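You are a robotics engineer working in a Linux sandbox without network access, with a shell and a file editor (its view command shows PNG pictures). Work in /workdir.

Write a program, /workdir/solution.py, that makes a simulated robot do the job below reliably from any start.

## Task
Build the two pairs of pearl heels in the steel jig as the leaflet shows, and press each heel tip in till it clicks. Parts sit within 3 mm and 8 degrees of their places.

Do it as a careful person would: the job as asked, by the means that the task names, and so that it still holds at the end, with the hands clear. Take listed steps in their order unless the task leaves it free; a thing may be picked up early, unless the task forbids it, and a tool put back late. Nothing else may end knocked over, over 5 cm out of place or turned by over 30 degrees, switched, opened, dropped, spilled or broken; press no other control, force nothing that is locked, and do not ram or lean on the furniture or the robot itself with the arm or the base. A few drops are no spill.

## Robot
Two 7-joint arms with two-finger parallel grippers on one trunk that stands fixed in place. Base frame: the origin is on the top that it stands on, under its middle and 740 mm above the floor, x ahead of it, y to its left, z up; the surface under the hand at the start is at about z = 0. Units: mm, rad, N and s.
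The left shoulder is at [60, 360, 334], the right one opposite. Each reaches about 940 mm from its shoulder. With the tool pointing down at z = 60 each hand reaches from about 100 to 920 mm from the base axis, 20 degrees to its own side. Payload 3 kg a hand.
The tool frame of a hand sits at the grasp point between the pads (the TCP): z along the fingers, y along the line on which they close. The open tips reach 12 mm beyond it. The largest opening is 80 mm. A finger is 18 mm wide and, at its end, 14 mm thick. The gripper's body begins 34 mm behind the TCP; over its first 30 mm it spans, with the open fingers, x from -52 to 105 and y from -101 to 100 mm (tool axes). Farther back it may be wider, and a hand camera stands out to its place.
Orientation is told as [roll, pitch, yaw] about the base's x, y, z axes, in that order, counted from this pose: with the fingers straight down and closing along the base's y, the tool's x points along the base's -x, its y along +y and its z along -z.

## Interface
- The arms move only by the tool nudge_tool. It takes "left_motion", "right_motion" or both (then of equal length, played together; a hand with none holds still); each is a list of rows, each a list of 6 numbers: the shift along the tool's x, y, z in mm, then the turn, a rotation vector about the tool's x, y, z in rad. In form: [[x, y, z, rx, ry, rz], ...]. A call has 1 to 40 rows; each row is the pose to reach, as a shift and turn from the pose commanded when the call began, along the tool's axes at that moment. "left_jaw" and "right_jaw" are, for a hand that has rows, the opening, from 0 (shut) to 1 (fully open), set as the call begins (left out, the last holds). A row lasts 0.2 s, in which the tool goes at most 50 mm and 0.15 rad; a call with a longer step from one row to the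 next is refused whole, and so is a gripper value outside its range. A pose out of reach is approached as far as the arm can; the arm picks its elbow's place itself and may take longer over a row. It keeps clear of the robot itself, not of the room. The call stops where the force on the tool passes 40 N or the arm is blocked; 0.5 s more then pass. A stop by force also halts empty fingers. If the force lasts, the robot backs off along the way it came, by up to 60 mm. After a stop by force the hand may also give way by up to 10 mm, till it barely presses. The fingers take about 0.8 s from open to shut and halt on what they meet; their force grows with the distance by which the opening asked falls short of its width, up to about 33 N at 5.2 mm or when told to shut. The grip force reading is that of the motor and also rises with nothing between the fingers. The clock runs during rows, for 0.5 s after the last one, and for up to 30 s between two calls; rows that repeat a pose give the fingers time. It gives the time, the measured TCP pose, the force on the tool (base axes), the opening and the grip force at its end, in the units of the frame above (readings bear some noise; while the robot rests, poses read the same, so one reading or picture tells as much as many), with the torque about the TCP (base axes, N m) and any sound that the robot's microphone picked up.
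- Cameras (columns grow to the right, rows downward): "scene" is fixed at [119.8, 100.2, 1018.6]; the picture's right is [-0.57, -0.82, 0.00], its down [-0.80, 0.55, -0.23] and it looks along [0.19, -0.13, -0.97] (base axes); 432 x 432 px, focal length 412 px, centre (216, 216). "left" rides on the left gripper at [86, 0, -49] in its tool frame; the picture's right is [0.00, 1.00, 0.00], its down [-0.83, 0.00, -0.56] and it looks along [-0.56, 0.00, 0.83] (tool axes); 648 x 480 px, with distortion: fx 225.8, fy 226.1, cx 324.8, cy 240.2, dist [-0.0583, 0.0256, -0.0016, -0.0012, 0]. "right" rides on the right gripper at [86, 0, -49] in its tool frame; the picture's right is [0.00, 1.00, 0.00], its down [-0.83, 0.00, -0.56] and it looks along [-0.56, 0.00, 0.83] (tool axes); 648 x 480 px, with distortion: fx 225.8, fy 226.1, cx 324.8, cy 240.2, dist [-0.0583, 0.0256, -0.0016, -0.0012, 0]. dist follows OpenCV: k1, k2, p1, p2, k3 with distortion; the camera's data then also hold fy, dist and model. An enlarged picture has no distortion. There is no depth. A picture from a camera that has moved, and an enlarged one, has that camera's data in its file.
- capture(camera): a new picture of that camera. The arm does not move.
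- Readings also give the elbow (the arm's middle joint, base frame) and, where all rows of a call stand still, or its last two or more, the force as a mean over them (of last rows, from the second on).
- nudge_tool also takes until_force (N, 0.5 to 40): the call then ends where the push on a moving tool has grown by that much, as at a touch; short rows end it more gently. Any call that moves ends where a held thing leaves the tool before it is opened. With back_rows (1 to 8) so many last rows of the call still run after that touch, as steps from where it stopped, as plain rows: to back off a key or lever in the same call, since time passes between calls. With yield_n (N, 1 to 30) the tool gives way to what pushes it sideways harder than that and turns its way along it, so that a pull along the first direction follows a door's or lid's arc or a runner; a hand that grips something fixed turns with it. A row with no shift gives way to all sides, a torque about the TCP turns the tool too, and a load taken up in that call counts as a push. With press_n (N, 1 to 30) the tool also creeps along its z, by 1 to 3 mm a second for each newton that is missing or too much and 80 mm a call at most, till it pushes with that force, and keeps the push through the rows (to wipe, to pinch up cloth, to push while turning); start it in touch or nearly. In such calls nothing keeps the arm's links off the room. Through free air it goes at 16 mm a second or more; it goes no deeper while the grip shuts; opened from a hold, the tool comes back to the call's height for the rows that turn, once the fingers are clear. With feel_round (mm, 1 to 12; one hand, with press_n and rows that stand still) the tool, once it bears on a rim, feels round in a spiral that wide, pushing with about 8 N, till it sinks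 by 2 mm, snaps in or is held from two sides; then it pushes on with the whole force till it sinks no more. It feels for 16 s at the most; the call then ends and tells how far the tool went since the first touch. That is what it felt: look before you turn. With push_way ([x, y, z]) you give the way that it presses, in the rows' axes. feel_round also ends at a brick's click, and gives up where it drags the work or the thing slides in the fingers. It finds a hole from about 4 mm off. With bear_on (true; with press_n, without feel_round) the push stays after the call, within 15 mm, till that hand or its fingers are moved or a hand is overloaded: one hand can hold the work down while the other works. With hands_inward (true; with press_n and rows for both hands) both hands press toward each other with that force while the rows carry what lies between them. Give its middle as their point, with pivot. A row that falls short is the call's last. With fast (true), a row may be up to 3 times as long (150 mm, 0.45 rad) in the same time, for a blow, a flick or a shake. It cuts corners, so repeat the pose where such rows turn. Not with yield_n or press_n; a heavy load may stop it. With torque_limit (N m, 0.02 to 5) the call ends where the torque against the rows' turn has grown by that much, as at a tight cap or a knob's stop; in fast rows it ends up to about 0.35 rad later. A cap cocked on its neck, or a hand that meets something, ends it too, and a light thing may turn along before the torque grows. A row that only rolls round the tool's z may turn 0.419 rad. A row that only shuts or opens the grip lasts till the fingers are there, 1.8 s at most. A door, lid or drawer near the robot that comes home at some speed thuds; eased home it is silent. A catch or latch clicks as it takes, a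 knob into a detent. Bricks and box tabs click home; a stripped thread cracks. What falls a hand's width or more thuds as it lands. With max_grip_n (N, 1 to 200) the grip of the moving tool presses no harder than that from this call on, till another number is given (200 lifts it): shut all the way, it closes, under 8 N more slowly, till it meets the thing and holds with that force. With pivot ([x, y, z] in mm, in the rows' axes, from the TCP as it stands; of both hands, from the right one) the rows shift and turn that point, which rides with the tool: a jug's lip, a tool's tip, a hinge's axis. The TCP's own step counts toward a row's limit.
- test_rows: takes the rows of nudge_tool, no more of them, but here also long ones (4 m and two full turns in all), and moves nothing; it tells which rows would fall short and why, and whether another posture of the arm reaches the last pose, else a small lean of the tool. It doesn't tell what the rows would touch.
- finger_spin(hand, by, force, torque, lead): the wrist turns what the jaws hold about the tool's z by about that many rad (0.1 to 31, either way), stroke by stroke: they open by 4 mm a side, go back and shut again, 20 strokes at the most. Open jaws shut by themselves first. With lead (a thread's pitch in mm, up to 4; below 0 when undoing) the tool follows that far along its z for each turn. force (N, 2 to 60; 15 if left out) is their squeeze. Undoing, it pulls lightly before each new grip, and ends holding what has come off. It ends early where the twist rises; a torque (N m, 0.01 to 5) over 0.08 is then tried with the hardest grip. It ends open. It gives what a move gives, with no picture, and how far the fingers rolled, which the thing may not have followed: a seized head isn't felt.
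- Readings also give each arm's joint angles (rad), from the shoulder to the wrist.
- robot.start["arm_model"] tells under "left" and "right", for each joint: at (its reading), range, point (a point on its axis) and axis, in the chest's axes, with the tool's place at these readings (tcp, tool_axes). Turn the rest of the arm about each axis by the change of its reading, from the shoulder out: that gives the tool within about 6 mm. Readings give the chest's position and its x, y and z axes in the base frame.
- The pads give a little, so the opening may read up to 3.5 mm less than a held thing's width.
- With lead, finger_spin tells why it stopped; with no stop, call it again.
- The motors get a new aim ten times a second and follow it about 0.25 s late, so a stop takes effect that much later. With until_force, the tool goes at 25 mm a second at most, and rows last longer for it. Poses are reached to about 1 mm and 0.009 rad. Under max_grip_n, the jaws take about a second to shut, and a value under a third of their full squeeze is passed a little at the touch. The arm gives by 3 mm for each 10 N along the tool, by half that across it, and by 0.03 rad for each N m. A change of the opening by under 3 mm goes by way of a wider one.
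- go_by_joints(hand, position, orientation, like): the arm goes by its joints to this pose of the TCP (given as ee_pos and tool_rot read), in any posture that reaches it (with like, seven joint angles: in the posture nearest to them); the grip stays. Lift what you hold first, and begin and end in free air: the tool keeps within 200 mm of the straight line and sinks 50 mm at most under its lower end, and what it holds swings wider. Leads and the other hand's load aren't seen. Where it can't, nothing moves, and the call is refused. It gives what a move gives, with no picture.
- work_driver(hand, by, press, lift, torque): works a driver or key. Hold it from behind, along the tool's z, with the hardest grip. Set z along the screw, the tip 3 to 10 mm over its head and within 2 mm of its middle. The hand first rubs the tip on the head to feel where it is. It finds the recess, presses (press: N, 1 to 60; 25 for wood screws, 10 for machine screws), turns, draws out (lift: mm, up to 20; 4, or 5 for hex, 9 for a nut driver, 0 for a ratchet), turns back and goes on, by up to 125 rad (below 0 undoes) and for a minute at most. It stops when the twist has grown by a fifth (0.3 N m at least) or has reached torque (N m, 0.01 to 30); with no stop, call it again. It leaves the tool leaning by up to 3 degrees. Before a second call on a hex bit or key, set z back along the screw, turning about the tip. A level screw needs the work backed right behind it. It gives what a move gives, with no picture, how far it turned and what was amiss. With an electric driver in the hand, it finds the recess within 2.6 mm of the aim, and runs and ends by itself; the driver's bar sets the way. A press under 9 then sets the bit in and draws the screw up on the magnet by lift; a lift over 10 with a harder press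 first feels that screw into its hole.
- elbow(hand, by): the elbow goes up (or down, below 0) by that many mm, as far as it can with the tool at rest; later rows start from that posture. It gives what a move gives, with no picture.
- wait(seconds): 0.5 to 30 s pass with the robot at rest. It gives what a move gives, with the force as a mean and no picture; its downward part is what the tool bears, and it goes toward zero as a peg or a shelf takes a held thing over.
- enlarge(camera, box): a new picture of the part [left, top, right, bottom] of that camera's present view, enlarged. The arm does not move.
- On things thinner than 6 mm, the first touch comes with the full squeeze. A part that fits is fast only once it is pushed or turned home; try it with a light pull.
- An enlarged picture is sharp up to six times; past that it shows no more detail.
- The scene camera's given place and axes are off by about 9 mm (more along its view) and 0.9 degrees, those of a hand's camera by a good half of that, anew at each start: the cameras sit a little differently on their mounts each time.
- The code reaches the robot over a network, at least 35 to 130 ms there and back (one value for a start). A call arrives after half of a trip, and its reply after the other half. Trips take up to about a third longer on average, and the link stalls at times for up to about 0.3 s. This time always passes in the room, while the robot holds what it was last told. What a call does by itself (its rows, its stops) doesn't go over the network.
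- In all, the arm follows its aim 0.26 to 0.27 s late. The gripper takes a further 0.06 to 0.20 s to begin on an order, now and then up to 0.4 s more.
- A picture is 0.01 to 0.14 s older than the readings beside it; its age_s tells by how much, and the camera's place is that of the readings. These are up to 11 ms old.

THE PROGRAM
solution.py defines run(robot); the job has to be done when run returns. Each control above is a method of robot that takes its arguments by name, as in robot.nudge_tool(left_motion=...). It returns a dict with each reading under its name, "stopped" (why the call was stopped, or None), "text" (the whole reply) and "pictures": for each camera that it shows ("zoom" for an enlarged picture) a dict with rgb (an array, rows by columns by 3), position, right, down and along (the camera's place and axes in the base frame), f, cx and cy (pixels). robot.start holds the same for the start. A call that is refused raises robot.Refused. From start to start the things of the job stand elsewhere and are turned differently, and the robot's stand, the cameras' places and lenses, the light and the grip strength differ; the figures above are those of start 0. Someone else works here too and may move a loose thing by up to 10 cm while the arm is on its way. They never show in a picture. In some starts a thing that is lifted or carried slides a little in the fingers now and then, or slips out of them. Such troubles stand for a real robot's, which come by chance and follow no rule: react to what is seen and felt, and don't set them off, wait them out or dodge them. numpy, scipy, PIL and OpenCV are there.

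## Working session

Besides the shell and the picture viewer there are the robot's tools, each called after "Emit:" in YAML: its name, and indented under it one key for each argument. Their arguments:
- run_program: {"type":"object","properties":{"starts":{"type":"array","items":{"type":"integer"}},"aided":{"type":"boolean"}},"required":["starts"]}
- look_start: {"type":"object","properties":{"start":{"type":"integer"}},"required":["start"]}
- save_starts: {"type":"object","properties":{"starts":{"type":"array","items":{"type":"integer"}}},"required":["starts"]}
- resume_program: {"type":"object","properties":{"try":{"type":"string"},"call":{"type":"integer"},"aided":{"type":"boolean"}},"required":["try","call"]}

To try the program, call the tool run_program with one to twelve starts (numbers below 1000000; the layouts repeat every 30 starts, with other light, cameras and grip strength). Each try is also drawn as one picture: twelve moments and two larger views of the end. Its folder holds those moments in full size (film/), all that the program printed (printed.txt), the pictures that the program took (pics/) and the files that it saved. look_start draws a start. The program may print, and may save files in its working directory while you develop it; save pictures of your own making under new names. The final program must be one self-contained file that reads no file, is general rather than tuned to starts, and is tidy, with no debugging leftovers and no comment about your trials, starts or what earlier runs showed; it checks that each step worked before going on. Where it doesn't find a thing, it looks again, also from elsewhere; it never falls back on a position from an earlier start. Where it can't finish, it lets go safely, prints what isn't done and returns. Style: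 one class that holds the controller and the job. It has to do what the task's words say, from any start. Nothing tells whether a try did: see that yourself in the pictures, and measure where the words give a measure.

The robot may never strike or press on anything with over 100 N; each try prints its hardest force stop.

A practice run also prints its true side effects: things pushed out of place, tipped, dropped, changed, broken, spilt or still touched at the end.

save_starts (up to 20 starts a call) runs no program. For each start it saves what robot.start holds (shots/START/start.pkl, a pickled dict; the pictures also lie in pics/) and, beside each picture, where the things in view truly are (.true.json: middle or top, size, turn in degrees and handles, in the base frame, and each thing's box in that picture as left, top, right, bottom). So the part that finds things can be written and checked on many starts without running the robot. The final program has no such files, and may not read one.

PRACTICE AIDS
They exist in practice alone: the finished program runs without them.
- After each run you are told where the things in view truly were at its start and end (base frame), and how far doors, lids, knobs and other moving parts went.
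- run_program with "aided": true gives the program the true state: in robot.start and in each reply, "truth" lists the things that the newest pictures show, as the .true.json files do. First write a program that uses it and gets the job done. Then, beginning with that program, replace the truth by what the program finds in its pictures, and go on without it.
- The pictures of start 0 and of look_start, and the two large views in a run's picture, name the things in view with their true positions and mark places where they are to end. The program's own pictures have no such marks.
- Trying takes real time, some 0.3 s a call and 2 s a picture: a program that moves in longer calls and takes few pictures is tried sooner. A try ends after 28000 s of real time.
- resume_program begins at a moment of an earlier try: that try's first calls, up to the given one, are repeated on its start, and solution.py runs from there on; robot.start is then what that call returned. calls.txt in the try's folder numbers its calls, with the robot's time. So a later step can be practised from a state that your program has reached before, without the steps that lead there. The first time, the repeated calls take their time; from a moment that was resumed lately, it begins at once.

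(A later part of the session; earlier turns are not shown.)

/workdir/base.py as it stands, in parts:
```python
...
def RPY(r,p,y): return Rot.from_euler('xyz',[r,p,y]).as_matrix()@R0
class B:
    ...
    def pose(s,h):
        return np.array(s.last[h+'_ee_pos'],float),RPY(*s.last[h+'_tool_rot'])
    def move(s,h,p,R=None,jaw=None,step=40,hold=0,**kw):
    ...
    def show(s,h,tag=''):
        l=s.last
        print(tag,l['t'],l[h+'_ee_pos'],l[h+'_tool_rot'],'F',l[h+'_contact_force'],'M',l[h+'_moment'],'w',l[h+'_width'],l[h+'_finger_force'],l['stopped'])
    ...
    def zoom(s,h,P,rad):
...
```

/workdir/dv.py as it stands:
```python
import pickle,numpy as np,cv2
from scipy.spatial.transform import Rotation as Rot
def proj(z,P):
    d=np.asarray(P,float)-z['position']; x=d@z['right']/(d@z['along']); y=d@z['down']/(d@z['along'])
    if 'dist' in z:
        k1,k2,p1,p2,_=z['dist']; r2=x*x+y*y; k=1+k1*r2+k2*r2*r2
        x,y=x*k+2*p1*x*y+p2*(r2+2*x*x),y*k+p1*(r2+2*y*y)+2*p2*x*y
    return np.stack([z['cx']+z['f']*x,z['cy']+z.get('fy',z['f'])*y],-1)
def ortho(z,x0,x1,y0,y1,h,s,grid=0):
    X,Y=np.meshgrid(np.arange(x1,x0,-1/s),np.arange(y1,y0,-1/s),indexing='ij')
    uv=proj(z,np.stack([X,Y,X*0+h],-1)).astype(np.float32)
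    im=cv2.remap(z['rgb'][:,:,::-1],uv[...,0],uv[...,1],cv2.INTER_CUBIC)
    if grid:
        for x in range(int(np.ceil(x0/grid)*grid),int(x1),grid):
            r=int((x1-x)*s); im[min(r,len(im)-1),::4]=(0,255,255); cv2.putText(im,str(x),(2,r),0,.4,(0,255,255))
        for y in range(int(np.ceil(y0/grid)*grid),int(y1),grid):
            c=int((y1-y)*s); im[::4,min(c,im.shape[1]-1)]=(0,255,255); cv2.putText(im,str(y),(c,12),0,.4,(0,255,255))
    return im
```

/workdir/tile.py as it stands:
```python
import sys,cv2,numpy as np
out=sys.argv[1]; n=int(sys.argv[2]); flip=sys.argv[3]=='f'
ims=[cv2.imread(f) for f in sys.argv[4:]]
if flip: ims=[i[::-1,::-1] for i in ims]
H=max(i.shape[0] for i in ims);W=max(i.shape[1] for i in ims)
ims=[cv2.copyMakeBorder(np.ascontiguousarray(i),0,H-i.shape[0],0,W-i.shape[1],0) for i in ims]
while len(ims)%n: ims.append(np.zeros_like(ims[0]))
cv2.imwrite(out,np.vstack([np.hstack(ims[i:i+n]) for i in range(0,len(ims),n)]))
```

View /workdir/v/a.png

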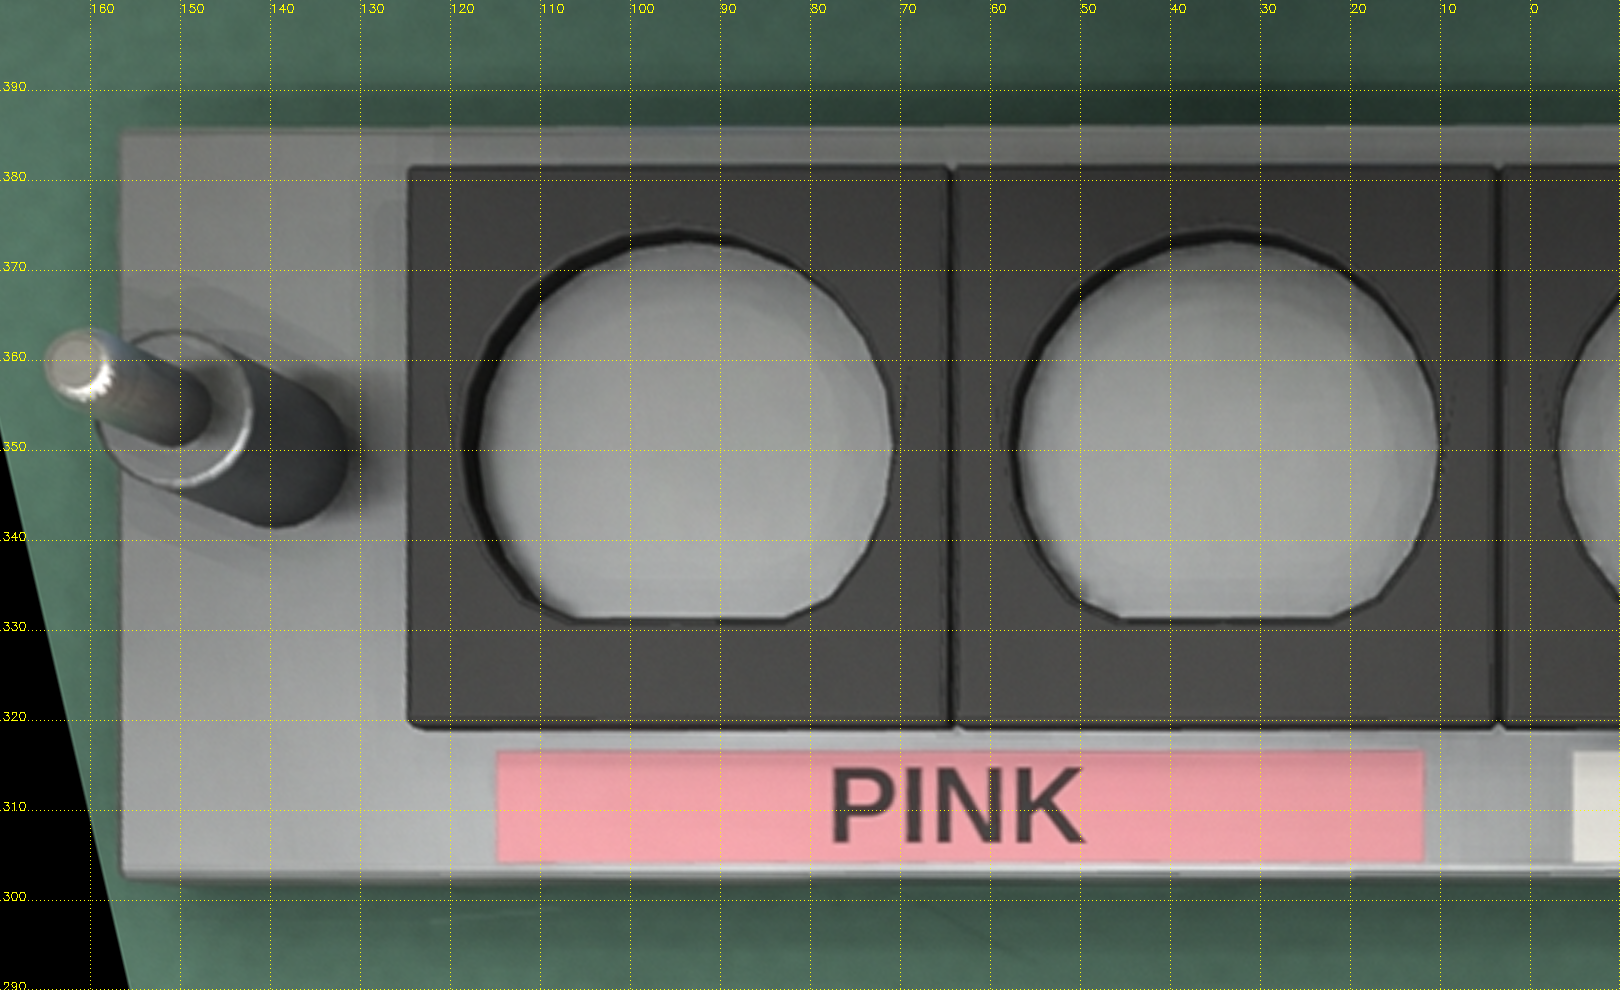

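View /workdir/v/b.png

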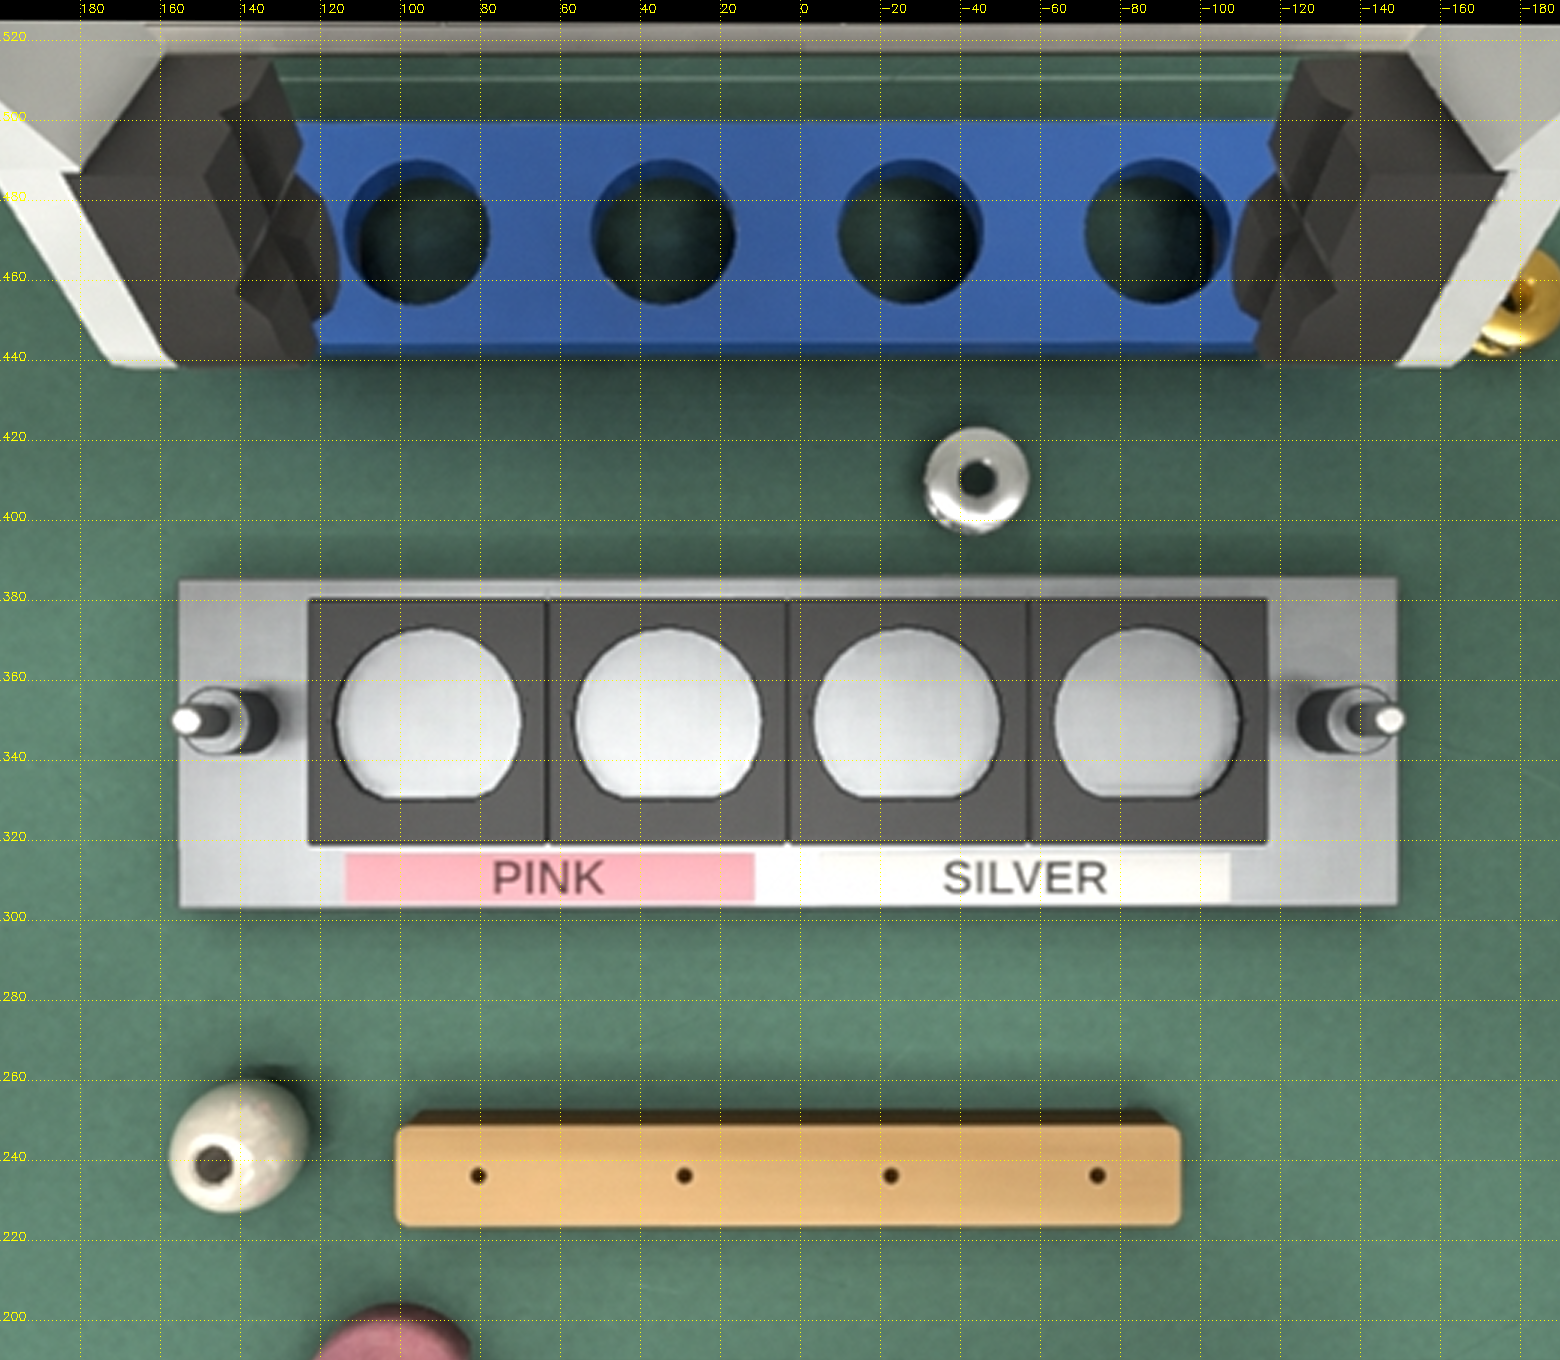

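```bash
cd /workdir; cat > ba.py <<'E'
from dv import *
from scipy.optimize import least_squares
import sys
def rv(v): return Rot.from_rotvec(v).as_matrix()
def project(v,R,pos,P):
    d=(P-pos)@R
    return np.c_[v['cx']+v['f']*d[:,0]/d[:,2],v['cy']+v['f']*d[:,1]/d[:,2]]
def search(img,uv,n,L,pol):
    t=np.arange(-L-1,L+1.01,0.5)
    tang=np.c_[-n[:,1],n[:,0]]
    prof=0
    for o in (-1.5,0,1.5):
        q=(uv+tang*o)[:,None,:]+t[None,:,None]*n[:,None,:]
        prof=prof+cv2.remap(img,q[...,0].astype(np.float32),q[...,1].astype(np.float32),cv2.INTER_LINEAR,borderMode=cv2.BORDER_REPLICATE)/3
    g=prof[:,2:]-prof[:,:-2]; t=t[1:-1]
    s=np.where(pol[:,None]==0,np.linalg.norm(g,axis=2),g.sum(2)/1.7*pol[:,None])
    k=np.argmax(s[:,1:-1],1)+1; i=np.arange(len(k))
    a,b,c=s[i,k-1],s[i,k],s[i,k+1]
    ok=(b>=a)&(b>=c)&(b>4)
    off=t[k]+0.25*(a-c)/np.minimum(a-2*b+c,-1e-6)
    return off,ok
G0=dict(jx=351,jy=4,yaw=0,zf=17,zt=21,Rf=23,Rt=23,ff=19,ft=19,nx=31,ny=120,lx0=-34,lx1=-46,ly0=9,ly1=111,zl=17,kx=466,ky=4,kyaw=0,kz=29,kz0=21,kR=17.5,kr=4.5,kp=135,kw=26,kl=146,pitch=60,
  cx=0,cy=0,cz=0,ax=0,ay=0,az=0,pp=0,fs=0)
def wall(xy,nrm,zlo,zhi,cam,Rz,o,xy2=None):
    N=np.c_[nrm,0*nrm[:,0]]@Rz.T; P=np.c_[xy,np.full(len(xy),zhi)]@Rz.T+o
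    vis=((cam-P)*N).sum(1)>0
    P2=np.c_[xy if xy2 is None else xy2,np.full(len(xy),zlo)]@Rz.T+o
    return np.where(vis[:,None],P2,P),N
def model(g,cam):
    out=[]; Rz=rv([0,0,g['yaw']]); o=np.array([g['jx'],g['jy'],0])
    th=np.radians(np.arange(-135,136,7.5)+1); c=np.c_[np.cos(th),np.sin(th)]
    s=np.linspace(-1,1,9); one=np.ones(9)
    for k in (-1.5,-.5,.5,1.5):
        m=np.array([0,k*g['pitch']])
        out.append(wall(m+c*g['Rt'],-c,g['zf'],g['zt'],cam,Rz,o,m+c*g['Rf'])+(1,'pocket'))
        out.append(wall(m+np.c_[-g['ft']*one,s*9],np.c_[one,0*one],g['zf'],g['zt'],cam,Rz,o,m+np.c_[-g['ff']*one,s*9])+(1,'flat'))
        for sg in (1,-1): out.append(wall(m+np.c_[sg*g['nx']*one,s*25],np.c_[sg*one,0*one],g['zf'],g['zt'],cam,Rz,o)+(1,'nestx'))
    for sg in (1,-1):
        out.append(wall(np.c_[s*8-20,sg*g['ny']*one],np.c_[0*one,sg*one],g['zf'],g['zt'],cam,Rz,o)+(1,'nesty'))
    for x in (g['lx0'],g['lx1']): out.append(wall(np.c_[x*one,s*45+60],np.c_[one,0*one],g['zl'],g['zl'],cam,Rz,o)+(0,'lab'))
    for y in (g['ly0'],g['ly1']): out.append(wall(np.c_[s*4-40,y*one],np.c_[0*one,one],g['zl'],g['zl'],cam,Rz,o)+(0,'lab'))
    Rz=rv([0,0,g['kyaw']]); o=np.array([g['kx'],g['ky'],0])
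    th=np.radians(np.arange(0,360,12)); c=np.c_[np.cos(th),np.sin(th)]
    for k in (-1.5,-.5,.5,1.5):
        out.append(wall(np.array([0,k*g['pitch']])+c*g['kR'],-c,g['kz'],g['kz'],cam,Rz,o)+(-1,'khole'))
    for sg in (1,-1):
        out.append(wall(np.array([0,sg*g['kp']])+c[::2]*g['kr'],-c[::2],g['kz'],g['kz'],cam,Rz,o)+(-1,'kpin'))
        s2=np.linspace(-1,1,25)
        out.append(wall(np.c_[sg*g['kw']+0*s2,s2*130],np.c_[sg+0*s2,0*s2],g['kz'],g['kz'],cam,Rz,o)+(0,'kw'))
        out.append(wall(np.c_[s*16,sg*g['kl']*one],np.c_[0*one,sg*one],g['kz'],g['kz'],cam,Rz,o)+(0,'kl'))
    P=np.vstack([a[0] for a in out]);N=np.vstack([a[1] for a in out])
    return P,np.cross([0,0,1.],N),np.concatenate([[a[2]]*len(a[0]) for a in out]),np.concatenate([[a[3]]*len(a[0]) for a in out]),N
M0=rv([-0.4688,-0.4677,1.5205])
def campose(v,g,src):
    if src=='cam':
        R=np.c_[v['right'],v['down'],v['along']]; pos=v['position']; T=R@M0.T
    else:
        T=v['R']; R=T@M0; pos=v['p']+T@[86,0,-49.]
    return R@rv([g['ax'],g['ay'],g['az']]),pos+T@[g['cx'],g['cy'],g['cz']]
def solve(views,g,free,src,Ls):
    for L in Ls:
        obs=[]
        for v in views:
            R,pos=campose(v,g,src); P,T,pol,tag,N=model(g,pos)
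            uv=project(v,R,pos,P)+g['pp']; t=project(v,R,pos,P+T*.1)+g['pp']-uv; t/=np.linalg.norm(t,axis=1)[:,None]
            n=np.c_[-t[:,1],t[:,0]]; n*=np.sign(((project(v,R,pos,P+N*.1)+g['pp']-uv)*n).sum(1))[:,None]
            off,ok=search(v['img'],uv,n,max(1.5,L*v['f']/220),pol)
            ok&=(uv[:,0]>5)&(uv[:,0]<643)&(uv[:,1]>5)&(uv[:,1]<476)
            obs.append((ok,(uv+n*off[:,None])[ok],n[ok],tag[ok]))
        def res(x,sep=False):
            h=dict(g);h.update(zip(free,x)); r=[]
            for v,(ok,q,n,tag) in zip(views,obs):
                R,pos=campose(v,h,src); P=model(h,pos)[0][ok]
                r.append(((project(v,R,pos,P)+h['pp']-q)*n).sum(1)*220/v['f'])
            return r if sep else np.concatenate(r)
        s=least_squares(res,[g[k] for k in free],loss='cauchy',f_scale=max(.1,L/6),x_scale='jac',max_nfev=8)
        g=dict(g);g.update(zip(free,s.x))
    r=res(s.x,True); tags=np.concatenate([o[3] for o in obs]); ra=np.concatenate(r)
    print(src,'med abs per view',[round(float(np.median(abs(a))),3) for a in r])
    print({t:round(float(np.median(abs(ra[tags==t]))),3) for t in set(map(str,tags))})
    print({k:round(float(g[k]),4 if k[0]=='a' or 'yaw' in k else 2) for k in free})
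    return g
def load(f,sel):
    log=pickle.load(open(f,'rb')); views=[]
    for h,z,p,R in [log[i] for i in sel]:
        v=dict(z);v.update(p=p,R=R,img=cv2.GaussianBlur(z['rgb'].astype(np.float32),(0,0),.7)); views.append(v)
    return views
if __name__=='__main__':
    views=load('runs/005_start0/log.pkl',range(2,20))
    for src in ('cam','ee'):
        g=solve(views,G0,'cx cy cz ax ay az'.split(),src,[5,4,3])
        g=solve(views,g,[k for k in G0 if k not in('fs','kz0')],src,[2,1.5,1,.7,.7])
E
time python3 ba.py
```

```text
cam med abs per view [0.568, 0.495, 0.516, 0.405, 0.649, 0.722, 1.097, 0.671, 1.118, 1.203, 0.595, 0.65, 0.486, 0.688, 0.482, 0.281, 0.348, 0.616]
{'khole': 0.734, 'flat': 0.216, 'nesty': 2.098, 'nestx': 0.578, 'kl': 1.515, 'lab': 0.506, 'kw': 0.408, 'pocket': 0.695, 'kpin': 0.61}
{'cx': -2.04, 'cy': 0.99, 'cz': 4.11, 'ax': -0.0048, 'ay': 0.0012, 'az': 0.0012}
cam med abs per view [0.434, 0.305, 0.22, 0.332, 0.371, 0.429, 0.3, 0.374, 0.354, 0.323, 0.465, 0.441, 0.445, 0.521, 0.302, 0.141, 0.21, 0.396]
{'khole': 0.452, 'flat': 0.221, 'nesty': 1.036, 'nestx': 0.457, 'kl': 0.66, 'lab': 0.288, 'kw': 0.339, 'pocket': 0.426, 'kpin': 0.415}
{'jx': 351.0, 'jy': 4.0, 'yaw': 0.0, 'zf': 17.0, 'zt': 21.0, 'Rf': 23.0, 'Rt': 23.0, 'ff': 19.0, 'ft': 19.0, 'nx': 31.0, 'ny': 120.0, 'lx0': -34.0, 'lx1': -46.0, 'ly0': 9.0, 'ly1': 111.0, 'zl': 17.0, 'kx': 466.0, 'ky': 4.0, 'kyaw': 0.0, 'kz': 29.0, 'kR': 17.5, 'kr': 4.5, 'kp': 135.0, 'kw': 26.0, 'kl': 146.0, 'pitch': 60.0, 'cx': -2.04, 'cy': 0.99, 'cz': 4.11, 'ax': -0.0048, 'ay': 0.0012, 'az': 0.0012, 'pp': 0.0}
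ee med abs per view [0.705, 0.417, 0.344, 0.334, 0.743, 0.837, 1.284, 0.781, 1.223, 1.016, 0.487, 0.399, 0.237, 0.664, 0.488, 0.267, 0.551, 0.604]
{'khole': 0.745, 'flat': 0.148, 'nesty': 1.951, 'nestx': 0.683, 'kl': 1.978, 'lab': 0.795, 'kw': 0.454, 'pocket': 0.537, 'kpin': 0.626}
{'cx': -1.91, 'cy': 0.49, 'cz': 4.18, 'ax': -0.004, 'ay': 0.0028, 'az': 0.0022}
ee med abs per view [0.148, 0.122, 0.072, 0.088, 0.126, 0.115, 0.144, 0.122, 0.137, 0.111, 0.065, 0.051, 0.049, 0.058, 0.06, 0.047, 0.056, 0.046]
{'khole': 0.077, 'flat': 0.06, 'nesty': 0.093, 'nestx': 0.055, 'lab': 0.204, 'kw': 0.103, 'pocket': 0.081, 'kpin': 0.107}
{'jx': 350.79, 'jy': 4.09, 'yaw': -0.0037, 'zf': 19.88, 'zt': 22.28, 'Rf': 22.49, 'Rt': 22.44, 'ff': 18.33, 'ft': 18.26, 'nx': 29.9, 'ny': 115.77, 'lx0': -32.0, 'lx1': -44.51, 'ly0': 7.99, 'ly1': 107.72, 'zl': 19.87, 'kx': 465.49, 'ky': 3.67, 'kyaw': -0.004, 'kz': 29.13, 'kR': 17.08, 'kr': 4.51, 'kp': 131.9, 'kw': 26.02, 'kl': 561467450116.97, 'pitch': 57.92, 'cx': -4.39, 'cy': 0.51, 'cz': 6.3, 'ax': -0.0024, 'ay': 0.0015, 'az': 0.0045, 'pp': -0.56}
real	1m30.015s
user	1m35.452s
sys	0m0.280s
```

```bash
cd /workdir; python3 - <<'E'
s=open('ba.py').read()
a=s.index("        s=least_squares"); b=s.index("    r=res(s.x,True)")
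s=s[:a]+'''        x=np.array([g[k] for k in free],float); sc=np.array([.01 if k[0]=='a' or 'yaw' in k else 1 for k in free])
        r0=res(x); J=np.stack([(res(x+np.eye(len(x))[i]*sc[i]*.01)-r0)/.01 for i in range(len(x))],1)
        d=np.zeros(len(x))
        for it in range(15):
            e=r0+J@d; w=1/(1+(e/max(.08,L/6))**2)
            d=-np.linalg.solve(J.T@(J*w[:,None])+np.eye(len(x))*1e-2,J.T@(w*r0))
        x=x+d*sc
        g=dict(g);g.update(zip(free,x))
'''+s[b:].replace("res(s.x,True)","res(x,True)")
s=s.replace("G0=dict(","G0=dict(") + ''
s=s.replace("def wall(","G0.update(zf=20,zt=22.5,Rf=22.5,Rt=22.5,ff=18.3,ft=18.3,nx=30,ny=116,lx0=-32,lx1=-44.5,ly0=8,ly1=108,zl=20,kR=17,kp=132,pitch=58,pp=-.5,cx=-4,cz=6)\ndef wall(",1)
s=s.replace("g=solve(views,G0,'cx cy cz ax ay az'.split(),src,[5,4,3])","g=solve(views,G0,'cx cy cz ax ay az jx jy yaw kx ky kyaw'.split(),src,[3,2,2])")
s=s.replace("[2,1.5,1,.7,.7]","[1.5,1,.7,.7]").replace("('fs','kz0')","('fs','kz0','kz')")
open('ba.py','w').write(s)
E
time python3 ba.py
```

```text
cam med abs per view [0.111, 0.111, 0.083, 0.128, 0.139, 0.118, 0.151, 0.08, 0.061, 0.067, 0.123, 0.092, 0.098, 0.169, 0.149, 0.1, 0.114, 0.126]
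{'kw': 0.136, 'kpin': 0.149, 'lab': 0.319, 'nestx': 0.102, 'pocket': 0.107, 'flat': 0.089, 'khole': 0.127, 'nesty': 0.105, 'kl': 0.178}
{'cx': -4.55, 'cy': 0.92, 'cz': 5.29, 'ax': -0.0008, 'ay': 0.0015, 'az': -0.0001, 'jx': 350.82, 'jy': 4.85, 'yaw': 0.0011, 'kx': 465.77, 'ky': 4.92, 'kyaw': 0.0012}
cam med abs per view [0.047, 0.056, 0.046, 0.105, 0.086, 0.056, 0.053, 0.088, 0.077, 0.055, 0.089, 0.083, 0.082, 0.19, 0.179, 0.082, 0.091, 0.071]
{'kw': 0.118, 'kpin': 0.12, 'lab': 0.13, 'nestx': 0.048, 'pocket': 0.09, 'flat': 0.042, 'khole': 0.108, 'nesty': 0.136, 'kl': 0.132}
{'jx': 350.79, 'jy': 4.87, 'yaw': 0.0009, 'zf': 19.79, 'zt': 22.11, 'Rf': 22.47, 'Rt': 22.47, 'ff': 18.22, 'ft': 18.23, 'nx': 29.91, 'ny': 115.82, 'lx0': -31.97, 'lx1': -44.94, 'ly0': 8.04, 'ly1': 107.75, 'zl': 19.33, 'kx': 465.48, 'ky': 4.9, 'kyaw': 0.0011, 'kR': 17.06, 'kr': 4.43, 'kp': 131.77, 'kw': 26.04, 'kl': 145.71, 'pitch': 57.92, 'cx': -4.49, 'cy': 1.02, 'cz': 5.99, 'ax': -0.0027, 'ay': 0.0015, 'az': -0.0001, 'pp': -0.3}
ee med abs per view [0.163, 0.16, 0.129, 0.139, 0.114, 0.091, 0.093, 0.126, 0.143, 0.128, 0.078, 0.1, 0.097, 0.078, 0.088, 0.057, 0.071, 0.083]
{'kw': 0.101, 'kpin': 0.128, 'lab': 0.256, 'nestx': 0.095, 'pocket': 0.09, 'flat': 0.09, 'khole': 0.122, 'nesty': 0.117, 'kl': 0.134}
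{'cx': -4.45, 'cy': 0.46, 'cz': 5.89, 'ax': -0.0015, 'ay': 0.0018, 'az': 0.004, 'jx': 350.78, 'jy': 4.1, 'yaw': -0.003, 'kx': 465.74, 'ky': 3.75, 'kyaw': -0.0035}
ee med abs per view [0.172, 0.126, 0.071, 0.077, 0.084, 0.071, 0.081, 0.105, 0.125, 0.088, 0.065, 0.055, 0.065, 0.06, 0.063, 0.047, 0.057, 0.05]
{'kw': 0.096, 'kpin': 0.108, 'lab': 0.096, 'nestx': 0.063, 'pocket': 0.076, 'flat': 0.053, 'khole': 0.085, 'nesty': 0.067, 'kl': 0.145}
{'jx': 350.78, 'jy': 4.11, 'yaw': -0.0034, 'zf': 19.83, 'zt': 22.12, 'Rf': 22.49, 'Rt': 22.48, 'ff': 18.32, 'ft': 18.24, 'nx': 29.95, 'ny': 115.95, 'lx0': -32.04, 'lx1': -44.97, 'ly0': 8.04, 'ly1': 107.91, 'zl': 19.44, 'kx': 465.56, 'ky': 3.71, 'kyaw': -0.0037, 'kR': 17.09, 'kr': 4.47, 'kp': 131.95, 'kw': 26.04, 'kl': 145.87, 'pitch': 57.99, 'cx': -4.32, 'cy': 0.49, 'cz': 6.34, 'ax': -0.0025, 'ay': 0.0015, 'az': 0.0042, 'pp': -0.6}
real	0m27.088s
user	0m27.929s
sys	0m0.224s
```

```bash
cd /workdir; cat > kin.py <<'E'
import numpy as np,pickle
from scipy.spatial.transform import Rotation as Rot
def axrot(a,t):
    K=np.array([[0,-a[2],a[1]],[a[2],0,-a[0]],[-a[1],a[0],0]]); t=np.asarray(t)[...,None,None]
    return np.eye(3)+np.sin(t)*K+(1-np.cos(t))*(K@K)
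class Arm:
    def __init__(s,m,chest):
        s.at=np.array(m['at']); s.lo,s.hi=np.array(m['range']).T; s.pt=np.array(m['point'])+chest; s.ax=np.array(m['axis']); s.ax/=np.linalg.norm(s.ax,axis=1)[:,None]
        s.tcp=np.array(m['tcp'])+chest; s.Rt=Rot.from_matrix(np.array(m['tool_axes']).T).as_matrix()
    def fk(s,q):
        q=np.atleast_2d(q); n=len(q); R=np.tile(np.eye(3),(n,1,1)); t=np.zeros((n,3)); P=[];A=[]
        for i in range(7):
            P.append(R@s.pt[i]+t); A.append(R@s.ax[i])
            Q=axrot(s.ax[i],q[:,i]-s.at[i]); R=R@Q; t=P[-1]-R@s.pt[i]
        return R@s.tcp+t,R@s.Rt,np.stack(P,1),np.stack(A,1)
    def ik(s,p,R,q,it=40,m=0.05):
        q=np.array(q,float)
        for _ in range(it):
            x,Q,P,A=s.fk(q)
            e=np.c_[(p-x)/300,Rot.from_matrix(R@Q.transpose(0,2,1)).as_rotvec()]
            J=np.concatenate([np.cross(A,x[:,None]-P)/300,A],2).transpose(0,2,1)
            d=(J.transpose(0,2,1)@np.linalg.solve(J@J.transpose(0,2,1)+1e-3*np.eye(6),e[...,None]))[...,0]
            d/=np.maximum(1,abs(d).max(1,keepdims=True)/.4)
            q=np.clip(q+d,s.lo+m,s.hi-m)
        return q,np.linalg.norm(e,axis=1)
E
cat base.py kin.py > solution.py; cat >> solution.py <<'E'
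def run(robot):
    b=B(robot); log=[]
    def rel(h,p,R):
        p0,Ra=b.pose(h); return list(map(float,np.r_[Ra.T@(np.array(p,float)-p0),Rot.from_matrix(Ra.T@R).as_rotvec()]))
    def snap(h,P,rad):
        z=b.zoom(h,P,rad); p,R=b.pose(h); log.append((h,z,p,R))
    def look(h,P,yaw,pitch,dist,rad):
        R=RPY(0,pitch,yaw); al=R@np.array([-.563,0,.826])
        p=np.array(P)-al*dist-R@np.array([86,0,-49.]); b.move(h,p,R); b.last=robot.wait(seconds=.5); snap(h,P,rad); b.show(h)
    b.move('left',[400,450,330],RPY(0,0,0)); h='right'
    b.move(h,[400,-100,250],RPY(0,0,0))
    for p,pit in (([184,-323,30],0),([250,-360,30],0),([250,-360,30],.3),([168,-490,50],0),([190,285,50],0),([233,319,25],0),([100,38,20],0)):
        r=robot.test_rows(right_motion=[rel(h,np.array(p)+[0,0,150],RPY(0,pit,0)),rel(h,p,RPY(0,pit,0))]); print(p,pit,{k:v for k,v in r.items() if k!='pictures'})
    for n in (1,1,1,2,2,2,4,4,4,8,8,8):
        b.last=robot.nudge_tool(right_motion=[[0]*6]*n); print(n,b.last['right_ee_pos'],b.last['right_tool_rot'],b.last['t'])
    for i in range(12):
        b.last=robot.nudge_tool(right_motion=[[0,0,1*(k+1),0,0,0] for k in range(5)]); print('down5',b.last['right_ee_pos'],b.last['right_tool_rot'],b.last['t'])
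    for i in range(8):
        b.last=robot.nudge_tool(right_motion=[[0,.4,0,0,0,0]]); print('y.4',b.last['right_ee_pos'],b.last['right_tool_rot'],b.last['t'])
    for i in range(4):
        b.last=robot.wait(seconds=.5); print('wait',b.last['right_ee_pos'],b.last['right_tool_rot'],b.last['t'])
    look(h,[411,-43,13],0,0,150,22);look(h,[411,-43,13],0,.6,170,22);look(h,[411,-43,13],1.2,-.4,170,22)
    b.move(h,[300,50,200],RPY(0,0,0))
    look(h,[249,136,22],0,0,170,24);look(h,[249,136,22],0.5,.6,170,24);look(h,[249,136,22],1.2,-.4,190,24)
    look(h,[182,105,39],1.57,-.4,200,50);look(h,[182,105,39],1.57,.1,170,50);look(h,[182,105,39],2.5,.6,190,45);look(h,[182,105,39],2.8,-.3,200,50)
    b.move(h,[300,50,250],RPY(0,0,1.2))
    look(h,[336,327,21],1.2,-.55,190,20);look(h,[336,327,21],1.2,0,160,20);look(h,[336,327,21],.6,.3,160,20)
    b.move(h,[400,-200,250],RPY(0,0,0))
    look(h,[372,-314,22],-1.2,0,180,24);look(h,[372,-314,22],0,.6,180,24)
    pickle.dump(log,open('log.pkl','wb'))
E
```

```text
(no output)
```

Emit:
run_program:
  starts: [0]

```text
start 0: the program ran to its end; ended at 111 s after 93 calls; force stops 0; side effects: none; picture: runs/006_start0/film.png
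truly, at the start (base frame, mm): keeper plate middle [466.0, 4.0, 25.0], turned -90.0 degrees; pink heel block middle [182.0, 105.0, 39.0], turned -4.0 degrees; gold crystal ring middle [456.0, -176.0, 13.0], turned -65.0 degrees; white pearl middle [460.0, 362.0, 22.0], turned -112.0 degrees; pink heel block middle [316.0, -363.0, 39.0], turned -67.0 degrees; gold crystal ring middle [233.0, 319.0, 13.0], turned -46.0 degrees; white pearl middle [249.0, 136.0, 22.0], turned -73.0 degrees; silver heel block middle [270.0, -279.0, 43.0], turned -47.0 degrees; silver crystal ring middle [138.0, -12.0, 4.0], turned 174.0 degrees; grey pearl middle [372.0, -314.0, 22.0], turned 0.0 degrees; silver heel block middle [190.0, 285.0, 39.0], turned -3.0 degrees; silver crystal ring middle [411.0, -43.0, 13.0], turned -114.0 degrees; grey pearl middle [489.0, 272.0, 22.0], turned -122.0 degrees; heel tip middle [336.0, 327.0, 21.0], turned -26.0 degrees; heel tip middle [380.0, 307.0, 21.0], turned 134.0 degrees; heel tip middle [161.0, -210.0, 12.0], turned 9.0 degrees
truly, at the end (base frame, mm): keeper plate middle [466.0, 4.0, 25.0], turned -90.0 degrees; pink heel block middle [182.0, 105.0, 39.0], turned -4.0 degrees; gold crystal ring middle [456.0, -176.0, 13.0], turned -65.0 degrees; white pearl middle [460.0, 362.0, 22.0], turned -112.0 degrees; pink heel block middle [316.0, -363.0, 39.0], turned -67.0 degrees; gold crystal ring middle [233.0, 319.0, 13.0], turned -46.0 degrees; white pearl middle [249.0, 136.0, 22.0], turned -73.0 degrees; silver heel block middle [270.0, -279.0, 43.0], turned -47.0 degrees; silver crystal ring middle [138.0, -12.0, 4.0], turned 174.0 degrees; grey pearl middle [372.0, -314.0, 22.0], turned 0.0 degrees; silver heel block middle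 [190.0, 285.0, 39.0], turned -3.0 degrees; silver crystal ring middle [411.0, -43.0, 13.0], turned -114.0 degrees; grey pearl middle [489.0, 272.0, 22.0], turned -122.0 degrees; heel tip middle [336.0, 327.0, 21.0], turned -26.0 degrees; heel tip middle [380.0, 307.0, 21.0], turned 134.0 degrees; heel tip middle [161.0, -210.0, 12.0], turned 9.0 degrees
n5 [399.4, -101.0, 219.6] [0.0, 0.0, 0.0] 31.5
down5 [400.3, -100.1, 215.4] [0.0, 0.0, 0.0] 33.2
down5 [400.2, -100.1, 210.2] [0.0, 0.0, 0.0] 34.8
down5 [400.3, -100.1, 205.4] [0.0, 0.0, 0.0] 36.5
down5 [400.1, -99.8, 199.7] [0.0, 0.0, 0.0] 38.1
down5 [400.6, -99.8, 196.0] [0.0, 0.0, 0.0] 39.8
down5 [400.2, -100.0, 190.4] [0.0, 0.0, 0.0] 41.4
y.4 [400.2, -100.0, 190.5] [0.0, 0.0, 0.0] 42.2
y.4 [399.0, -99.5, 190.3] [0.0, 0.0, 0.0] 43.1
y.4 [399.7, -98.4, 190.4] [0.0, 0.0, 0.0] 43.9
y.4 [399.7, -98.5, 190.3] [0.0, 0.0, 0.0] 44.8
y.4 [399.7, -98.5, 190.3] [0.0, 0.0, 0.0] 45.6
y.4 [399.7, -98.5, 190.3] [0.0, 0.0, 0.0] 46.5
y.4 [399.4, -97.1, 190.5] [0.0, 0.0, 0.0] 47.3
y.4 [399.4, -97.2, 190.4] [0.0, 0.0, 0.0] 48.2
wait [399.4, -97.2, 190.4] [0.0, 0.0, 0.0] 49.3
wait [399.4, -97.2, 190.4] [0.0, 0.0, 0.0] 50.4
wait [399.4, -97.2, 190.4] [0.0, 0.0, 0.0] 51.5
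wait [399.4, -97.2, 190.4] [0.0, 0.0, 0.0] 52.7
 55.0 [413.8, -44.4, 86.9] [0.0, 0.0, 0.0] F [0.8, -0.4, 0.3] M [0.03, 0.03, -0.01] w 80.0 0.0 None
 57.9 [454.2, -41.3, 94.7] [0.002, 0.6, 0.002] F [0.3, -0.1, 0.3] M [0.0, 0.0, 0.02] w 80.0 0.0 None
 62.2 [393.9, -85.0, 93.3] [0.0, -0.399, 1.199] F [-0.2, -0.5, -0.3] M [0.02, -0.02, 0.01] w 80.0 0.1 None
 67.6 [239.8, 133.5, 114.3] [0.0, 0.0, 0.002] F [0.3, -0.7, -0.4] M [-0.02, 0.01, 0.0] w 80.0 0.1 None
 70.9 [287.1, 158.3, 102.5] [0.007, 0.597, 0.501] F [-0.7, -0.3, 0.5] M [-0.04, -0.02, -0.02] w 80.0 0.0 None
 75.0 [226.7, 80.2, 113.3] [0.002, -0.398, 1.204] F [-0.3, 0.1, 0.0] M [0.0, 0.06, 0.03] w 80.0 0.2 None
 77.8 [182.2, 36.0, 133.9] [-0.002, -0.4, 1.562] F [0.1, -0.1, 0.2] M [0.0, 0.0, -0.02] w 80.0 0.0 None
 80.6 [180.3, 101.9, 132.1] [-0.002, 0.101, 1.574] F [0.3, 0.5, 0.6] M [0.0, 0.02, -0.01] w 80.0 0.1 None
 83.6 [164.9, 116.1, 136.3] [-0.063, 0.338, 1.99] F [-0.6, -0.9, 0.4] M [0.0, -0.03, -0.01] w 80.0 0.0 None
 87.1 [239.3, 85.6, 141.4] [-0.005, -0.299, 2.8] F [0.3, 0.3, 0.1] M [0.0, -0.05, 0.01] w 80.0 0.0 None
 93.6 [309.4, 254.7, 98.9] [0.001, -0.547, 1.199] F [0.0, 0.8, 0.2] M [-0.01, 0.03, 0.04] w 80.0 0.1 None
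 96.8 [335.0, 326.2, 104.6] [0.0, 0.002, 1.201] F [1.0, 0.0, -0.5] M [0.0, 0.0, 0.0] w 80.0 0.0 None
 99.0 [337.2, 328.7, 104.4] [0.01, 0.051, 1.103] F [0.3, -0.2, -1.2] M [-0.02, -0.01, -0.03] w 80.0 0.0 None
 106.3 [368.3, -300.2, 122.8] [-0.004, -0.005, -1.201] F [-0.4, -0.3, -0.2] M [0.02, -0.03, 0.01] w 80.0 0.1 None
 110.4 [415.8, -315.4, 112.5] [0.005, 0.604, -0.002] F [-0.6, 0.1, 0.3] M [0.0, 0.02, 0.02] w 80.0 0.1 None
```

```bash
cd /workdir; d=$(ls -d runs/* | tail -1); echo $d; head -7 $d/printed.txt; sed -n 8,44p $d/printed.txt; python3 tile.py v/a.png 4 f $d/pics/*zoom.png; python3 -c "
import cv2;i=cv2.imread('v/a.png');cv2.imwrite('v/a.png',cv2.resize(i,None,fx=.7,fy=.7,interpolation=cv2.INTER_AREA))"
```

```text
runs/006_start0
[184, -323, 30] 0 {'stopped': None, 'text': 'right hand would fall short: row 1, 2 (row 1: joint 2, 4 at its end (1 is at the shoulder); short by 124.0 mm and 0.0 rad; no clear posture reaches the last pose from here)', 'right hand would fall short': 'row 1, 2 (row 1: joint 2, 4 at its end (1 is at the shoulder); short by 124.0 mm and 0.0 rad; no clear posture reaches the last pose from here)'}
[250, -360, 30] 0 {'stopped': None, 'text': "right hand would fall short: row 1, 2 (row 1: the arm would meet the robot's body; short by 94.0 mm and 0.0 rad; no clear posture reaches the last pose from here; it does with the tool turned by [0.0, 0.262, 0.0] rad about the base axes)", 'right hand would fall short': "row 1, 2 (row 1: the arm would meet the robot's body; short by 94.0 mm and 0.0 rad; no clear posture reaches the last pose from here; it does with the tool turned by [0.0, 0.262, 0.0] rad about the base axes)"}
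[250, -360, 30] 0.3 {'stopped': None, 'text': "right hand would fall short: row 1, 2 (row 1: the arm would meet the robot's body; short by 20.0 mm and 0.017 rad; another posture of the arm reaches the last pose)", 'right hand would fall short': "row 1, 2 (row 1: the arm would meet the robot's body; short by 20.0 mm and 0.017 rad; another posture of the arm reaches the last pose)"}
[168, -490, 50] 0 {'stopped': None, 'text': "right hand would fall short: row 1, 2 (row 1: the arm would meet the robot's body; short by 233.0 mm and 0.0 rad; no clear posture reaches the last pose from here; it does with the tool turned by [-0.192, 0.192, 0.0] rad about the base axes)", 'right hand would fall short': "row 1, 2 (row 1: the arm would meet the robot's body; short by 233.0 mm and 0.0 rad; no clear posture reaches the last pose from here; it does with the tool turned by [-0.192, 0.192, 0.0] rad about the base axes)"}
[190, 285, 50] 0 {'stopped': None, 'text': 'right hand would fall short: row 2 (row 2: the arm would meet the other arm; short by 148.0 mm and 0.0 rad; no clear posture reaches the last pose from here; it does with the tool turned by [0.367, 0.367, 0.0] rad about the base axes)', 'right hand would fall short': 'row 2 (row 2: the arm would meet the other arm; short by 148.0 mm and 0.0 rad; no clear posture reaches the last pose from here; it does with the tool turned by [0.367, 0.367, 0.0] rad about the base axes)'}
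[233, 319, 25] 0 {'stopped': None, 'text': 'right hand would fall short: row 1, 2 (row 1: the arm would meet the other arm; short by 11.0 mm and 0.0 rad; no clear posture reaches the last pose from here; it does with the tool turned by [0.0, 0.524, 0.0] rad about the base axes)', 'right hand would fall short': 'row 1, 2 (row 1: the arm would meet the other arm; short by 11.0 mm and 0.0 rad; no clear posture reaches the last pose from here; it does with the tool turned by [0.0, 0.524, 0.0] rad about the base axes)'}
[100, 38, 20] 0 {'stopped': None, 'text': "right hand would fall short: row 2 (row 2: the arm would meet the robot's body; short by 23.0 mm and 0.0 rad; no clear posture reaches the last pose from here; it does with the tool turned by [-0.262, 0.0, 0.0] rad about the base axes)", 'right hand would fall short': "row 2 (row 2: the arm would meet the robot's body; short by 23.0 mm and 0.0 rad; no clear posture reaches the last pose from here; it does with the tool turned by [-0.262, 0.0, 0.0] rad about the base axes)"}
1 [400.7, -100.4, 249.0] [0.0, 0.0, 0.0] 5.7
1 [400.7, -100.4, 249.0] [0.0, 0.0, 0.0] 6.6
1 [400.7, -100.4, 249.0] [0.0, 0.0, 0.0] 7.4
2 [400.7, -100.4, 249.0] [0.0, 0.0, 0.0] 8.5
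2 [400.7, -100.4, 249.0] [0.0, 0.0, 0.0] 9.5
2 [400.7, -100.4, 249.0] [0.0, 0.0, 0.0] 10.6
4 [400.7, -100.4, 249.0] [0.0, 0.0, 0.0] 12.0
4 [400.7, -100.4, 249.0] [0.0, 0.0, 0.0] 13.4
4 [400.7, -100.4, 249.0] [0.0, 0.0, 0.0] 14.9
8 [400.7, -100.4, 249.0] [0.0, 0.0, 0.0] 17.1
8 [400.7, -100.4, 249.0] [0.0, 0.0, 0.0] 19.4
8 [400.7, -100.4, 249.0] [0.0, 0.0, 0.0] 21.6
down5 [399.9, -99.7, 244.4] [0.0, 0.0, 0.0] 23.3
down5 [400.1, -99.7, 239.7] [0.0, 0.0, 0.0] 24.9
down5 [399.6, -100.5, 234.8] [0.0, 0.0, 0.0] 26.6
down5 [400.1, -99.8, 230.2] [0.0, 0.0, 0.0] 28.2
down5 [400.3, -100.0, 225.5] [0.0, 0.0, 0.0] 29.9
down5 [399.4, -101.0, 219.6] [0.0, 0.0, 0.0] 31.5
down5 [400.3, -100.1, 215.4] [0.0, 0.0, 0.0] 33.2
down5 [400.2, -100.1, 210.2] [0.0, 0.0, 0.0] 34.8
down5 [400.3, -100.1, 205.4] [0.0, 0.0, 0.0] 36.5
down5 [400.1, -99.8, 199.7] [0.0, 0.0, 0.0] 38.1
down5 [400.6, -99.8, 196.0] [0.0, 0.0, 0.0] 39.8
down5 [400.2, -100.0, 190.4] [0.0, 0.0, 0.0] 41.4
y.4 [400.2, -100.0, 190.5] [0.0, 0.0, 0.0] 42.2
y.4 [399.0, -99.5, 190.3] [0.0, 0.0, 0.0] 43.1
y.4 [399.7, -98.4, 190.4] [0.0, 0.0, 0.0] 43.9
y.4 [399.7, -98.5, 190.3] [0.0, 0.0, 0.0] 44.8
y.4 [399.7, -98.5, 190.3] [0.0, 0.0, 0.0] 45.6
y.4 [399.7, -98.5, 190.3] [0.0, 0.0, 0.0] 46.5
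y.4 [399.4, -97.1, 190.5] [0.0, 0.0, 0.0] 47.3
y.4 [399.4, -97.2, 190.4] [0.0, 0.0, 0.0] 48.2
wait [399.4, -97.2, 190.4] [0.0, 0.0, 0.0] 49.3
wait [399.4, -97.2, 190.4] [0.0, 0.0, 0.0] 50.4
wait [399.4, -97.2, 190.4] [0.0, 0.0, 0.0] 51.5
wait [399.4, -97.2, 190.4] [0.0, 0.0, 0.0] 52.7
 55.0 [413.8, -44.4, 86.9] [0.0, 0.0, 0.0] F [0.8, -0.4, 0.3] M [0.03, 0.03, -0.01] w 80.0 0.0 None
```

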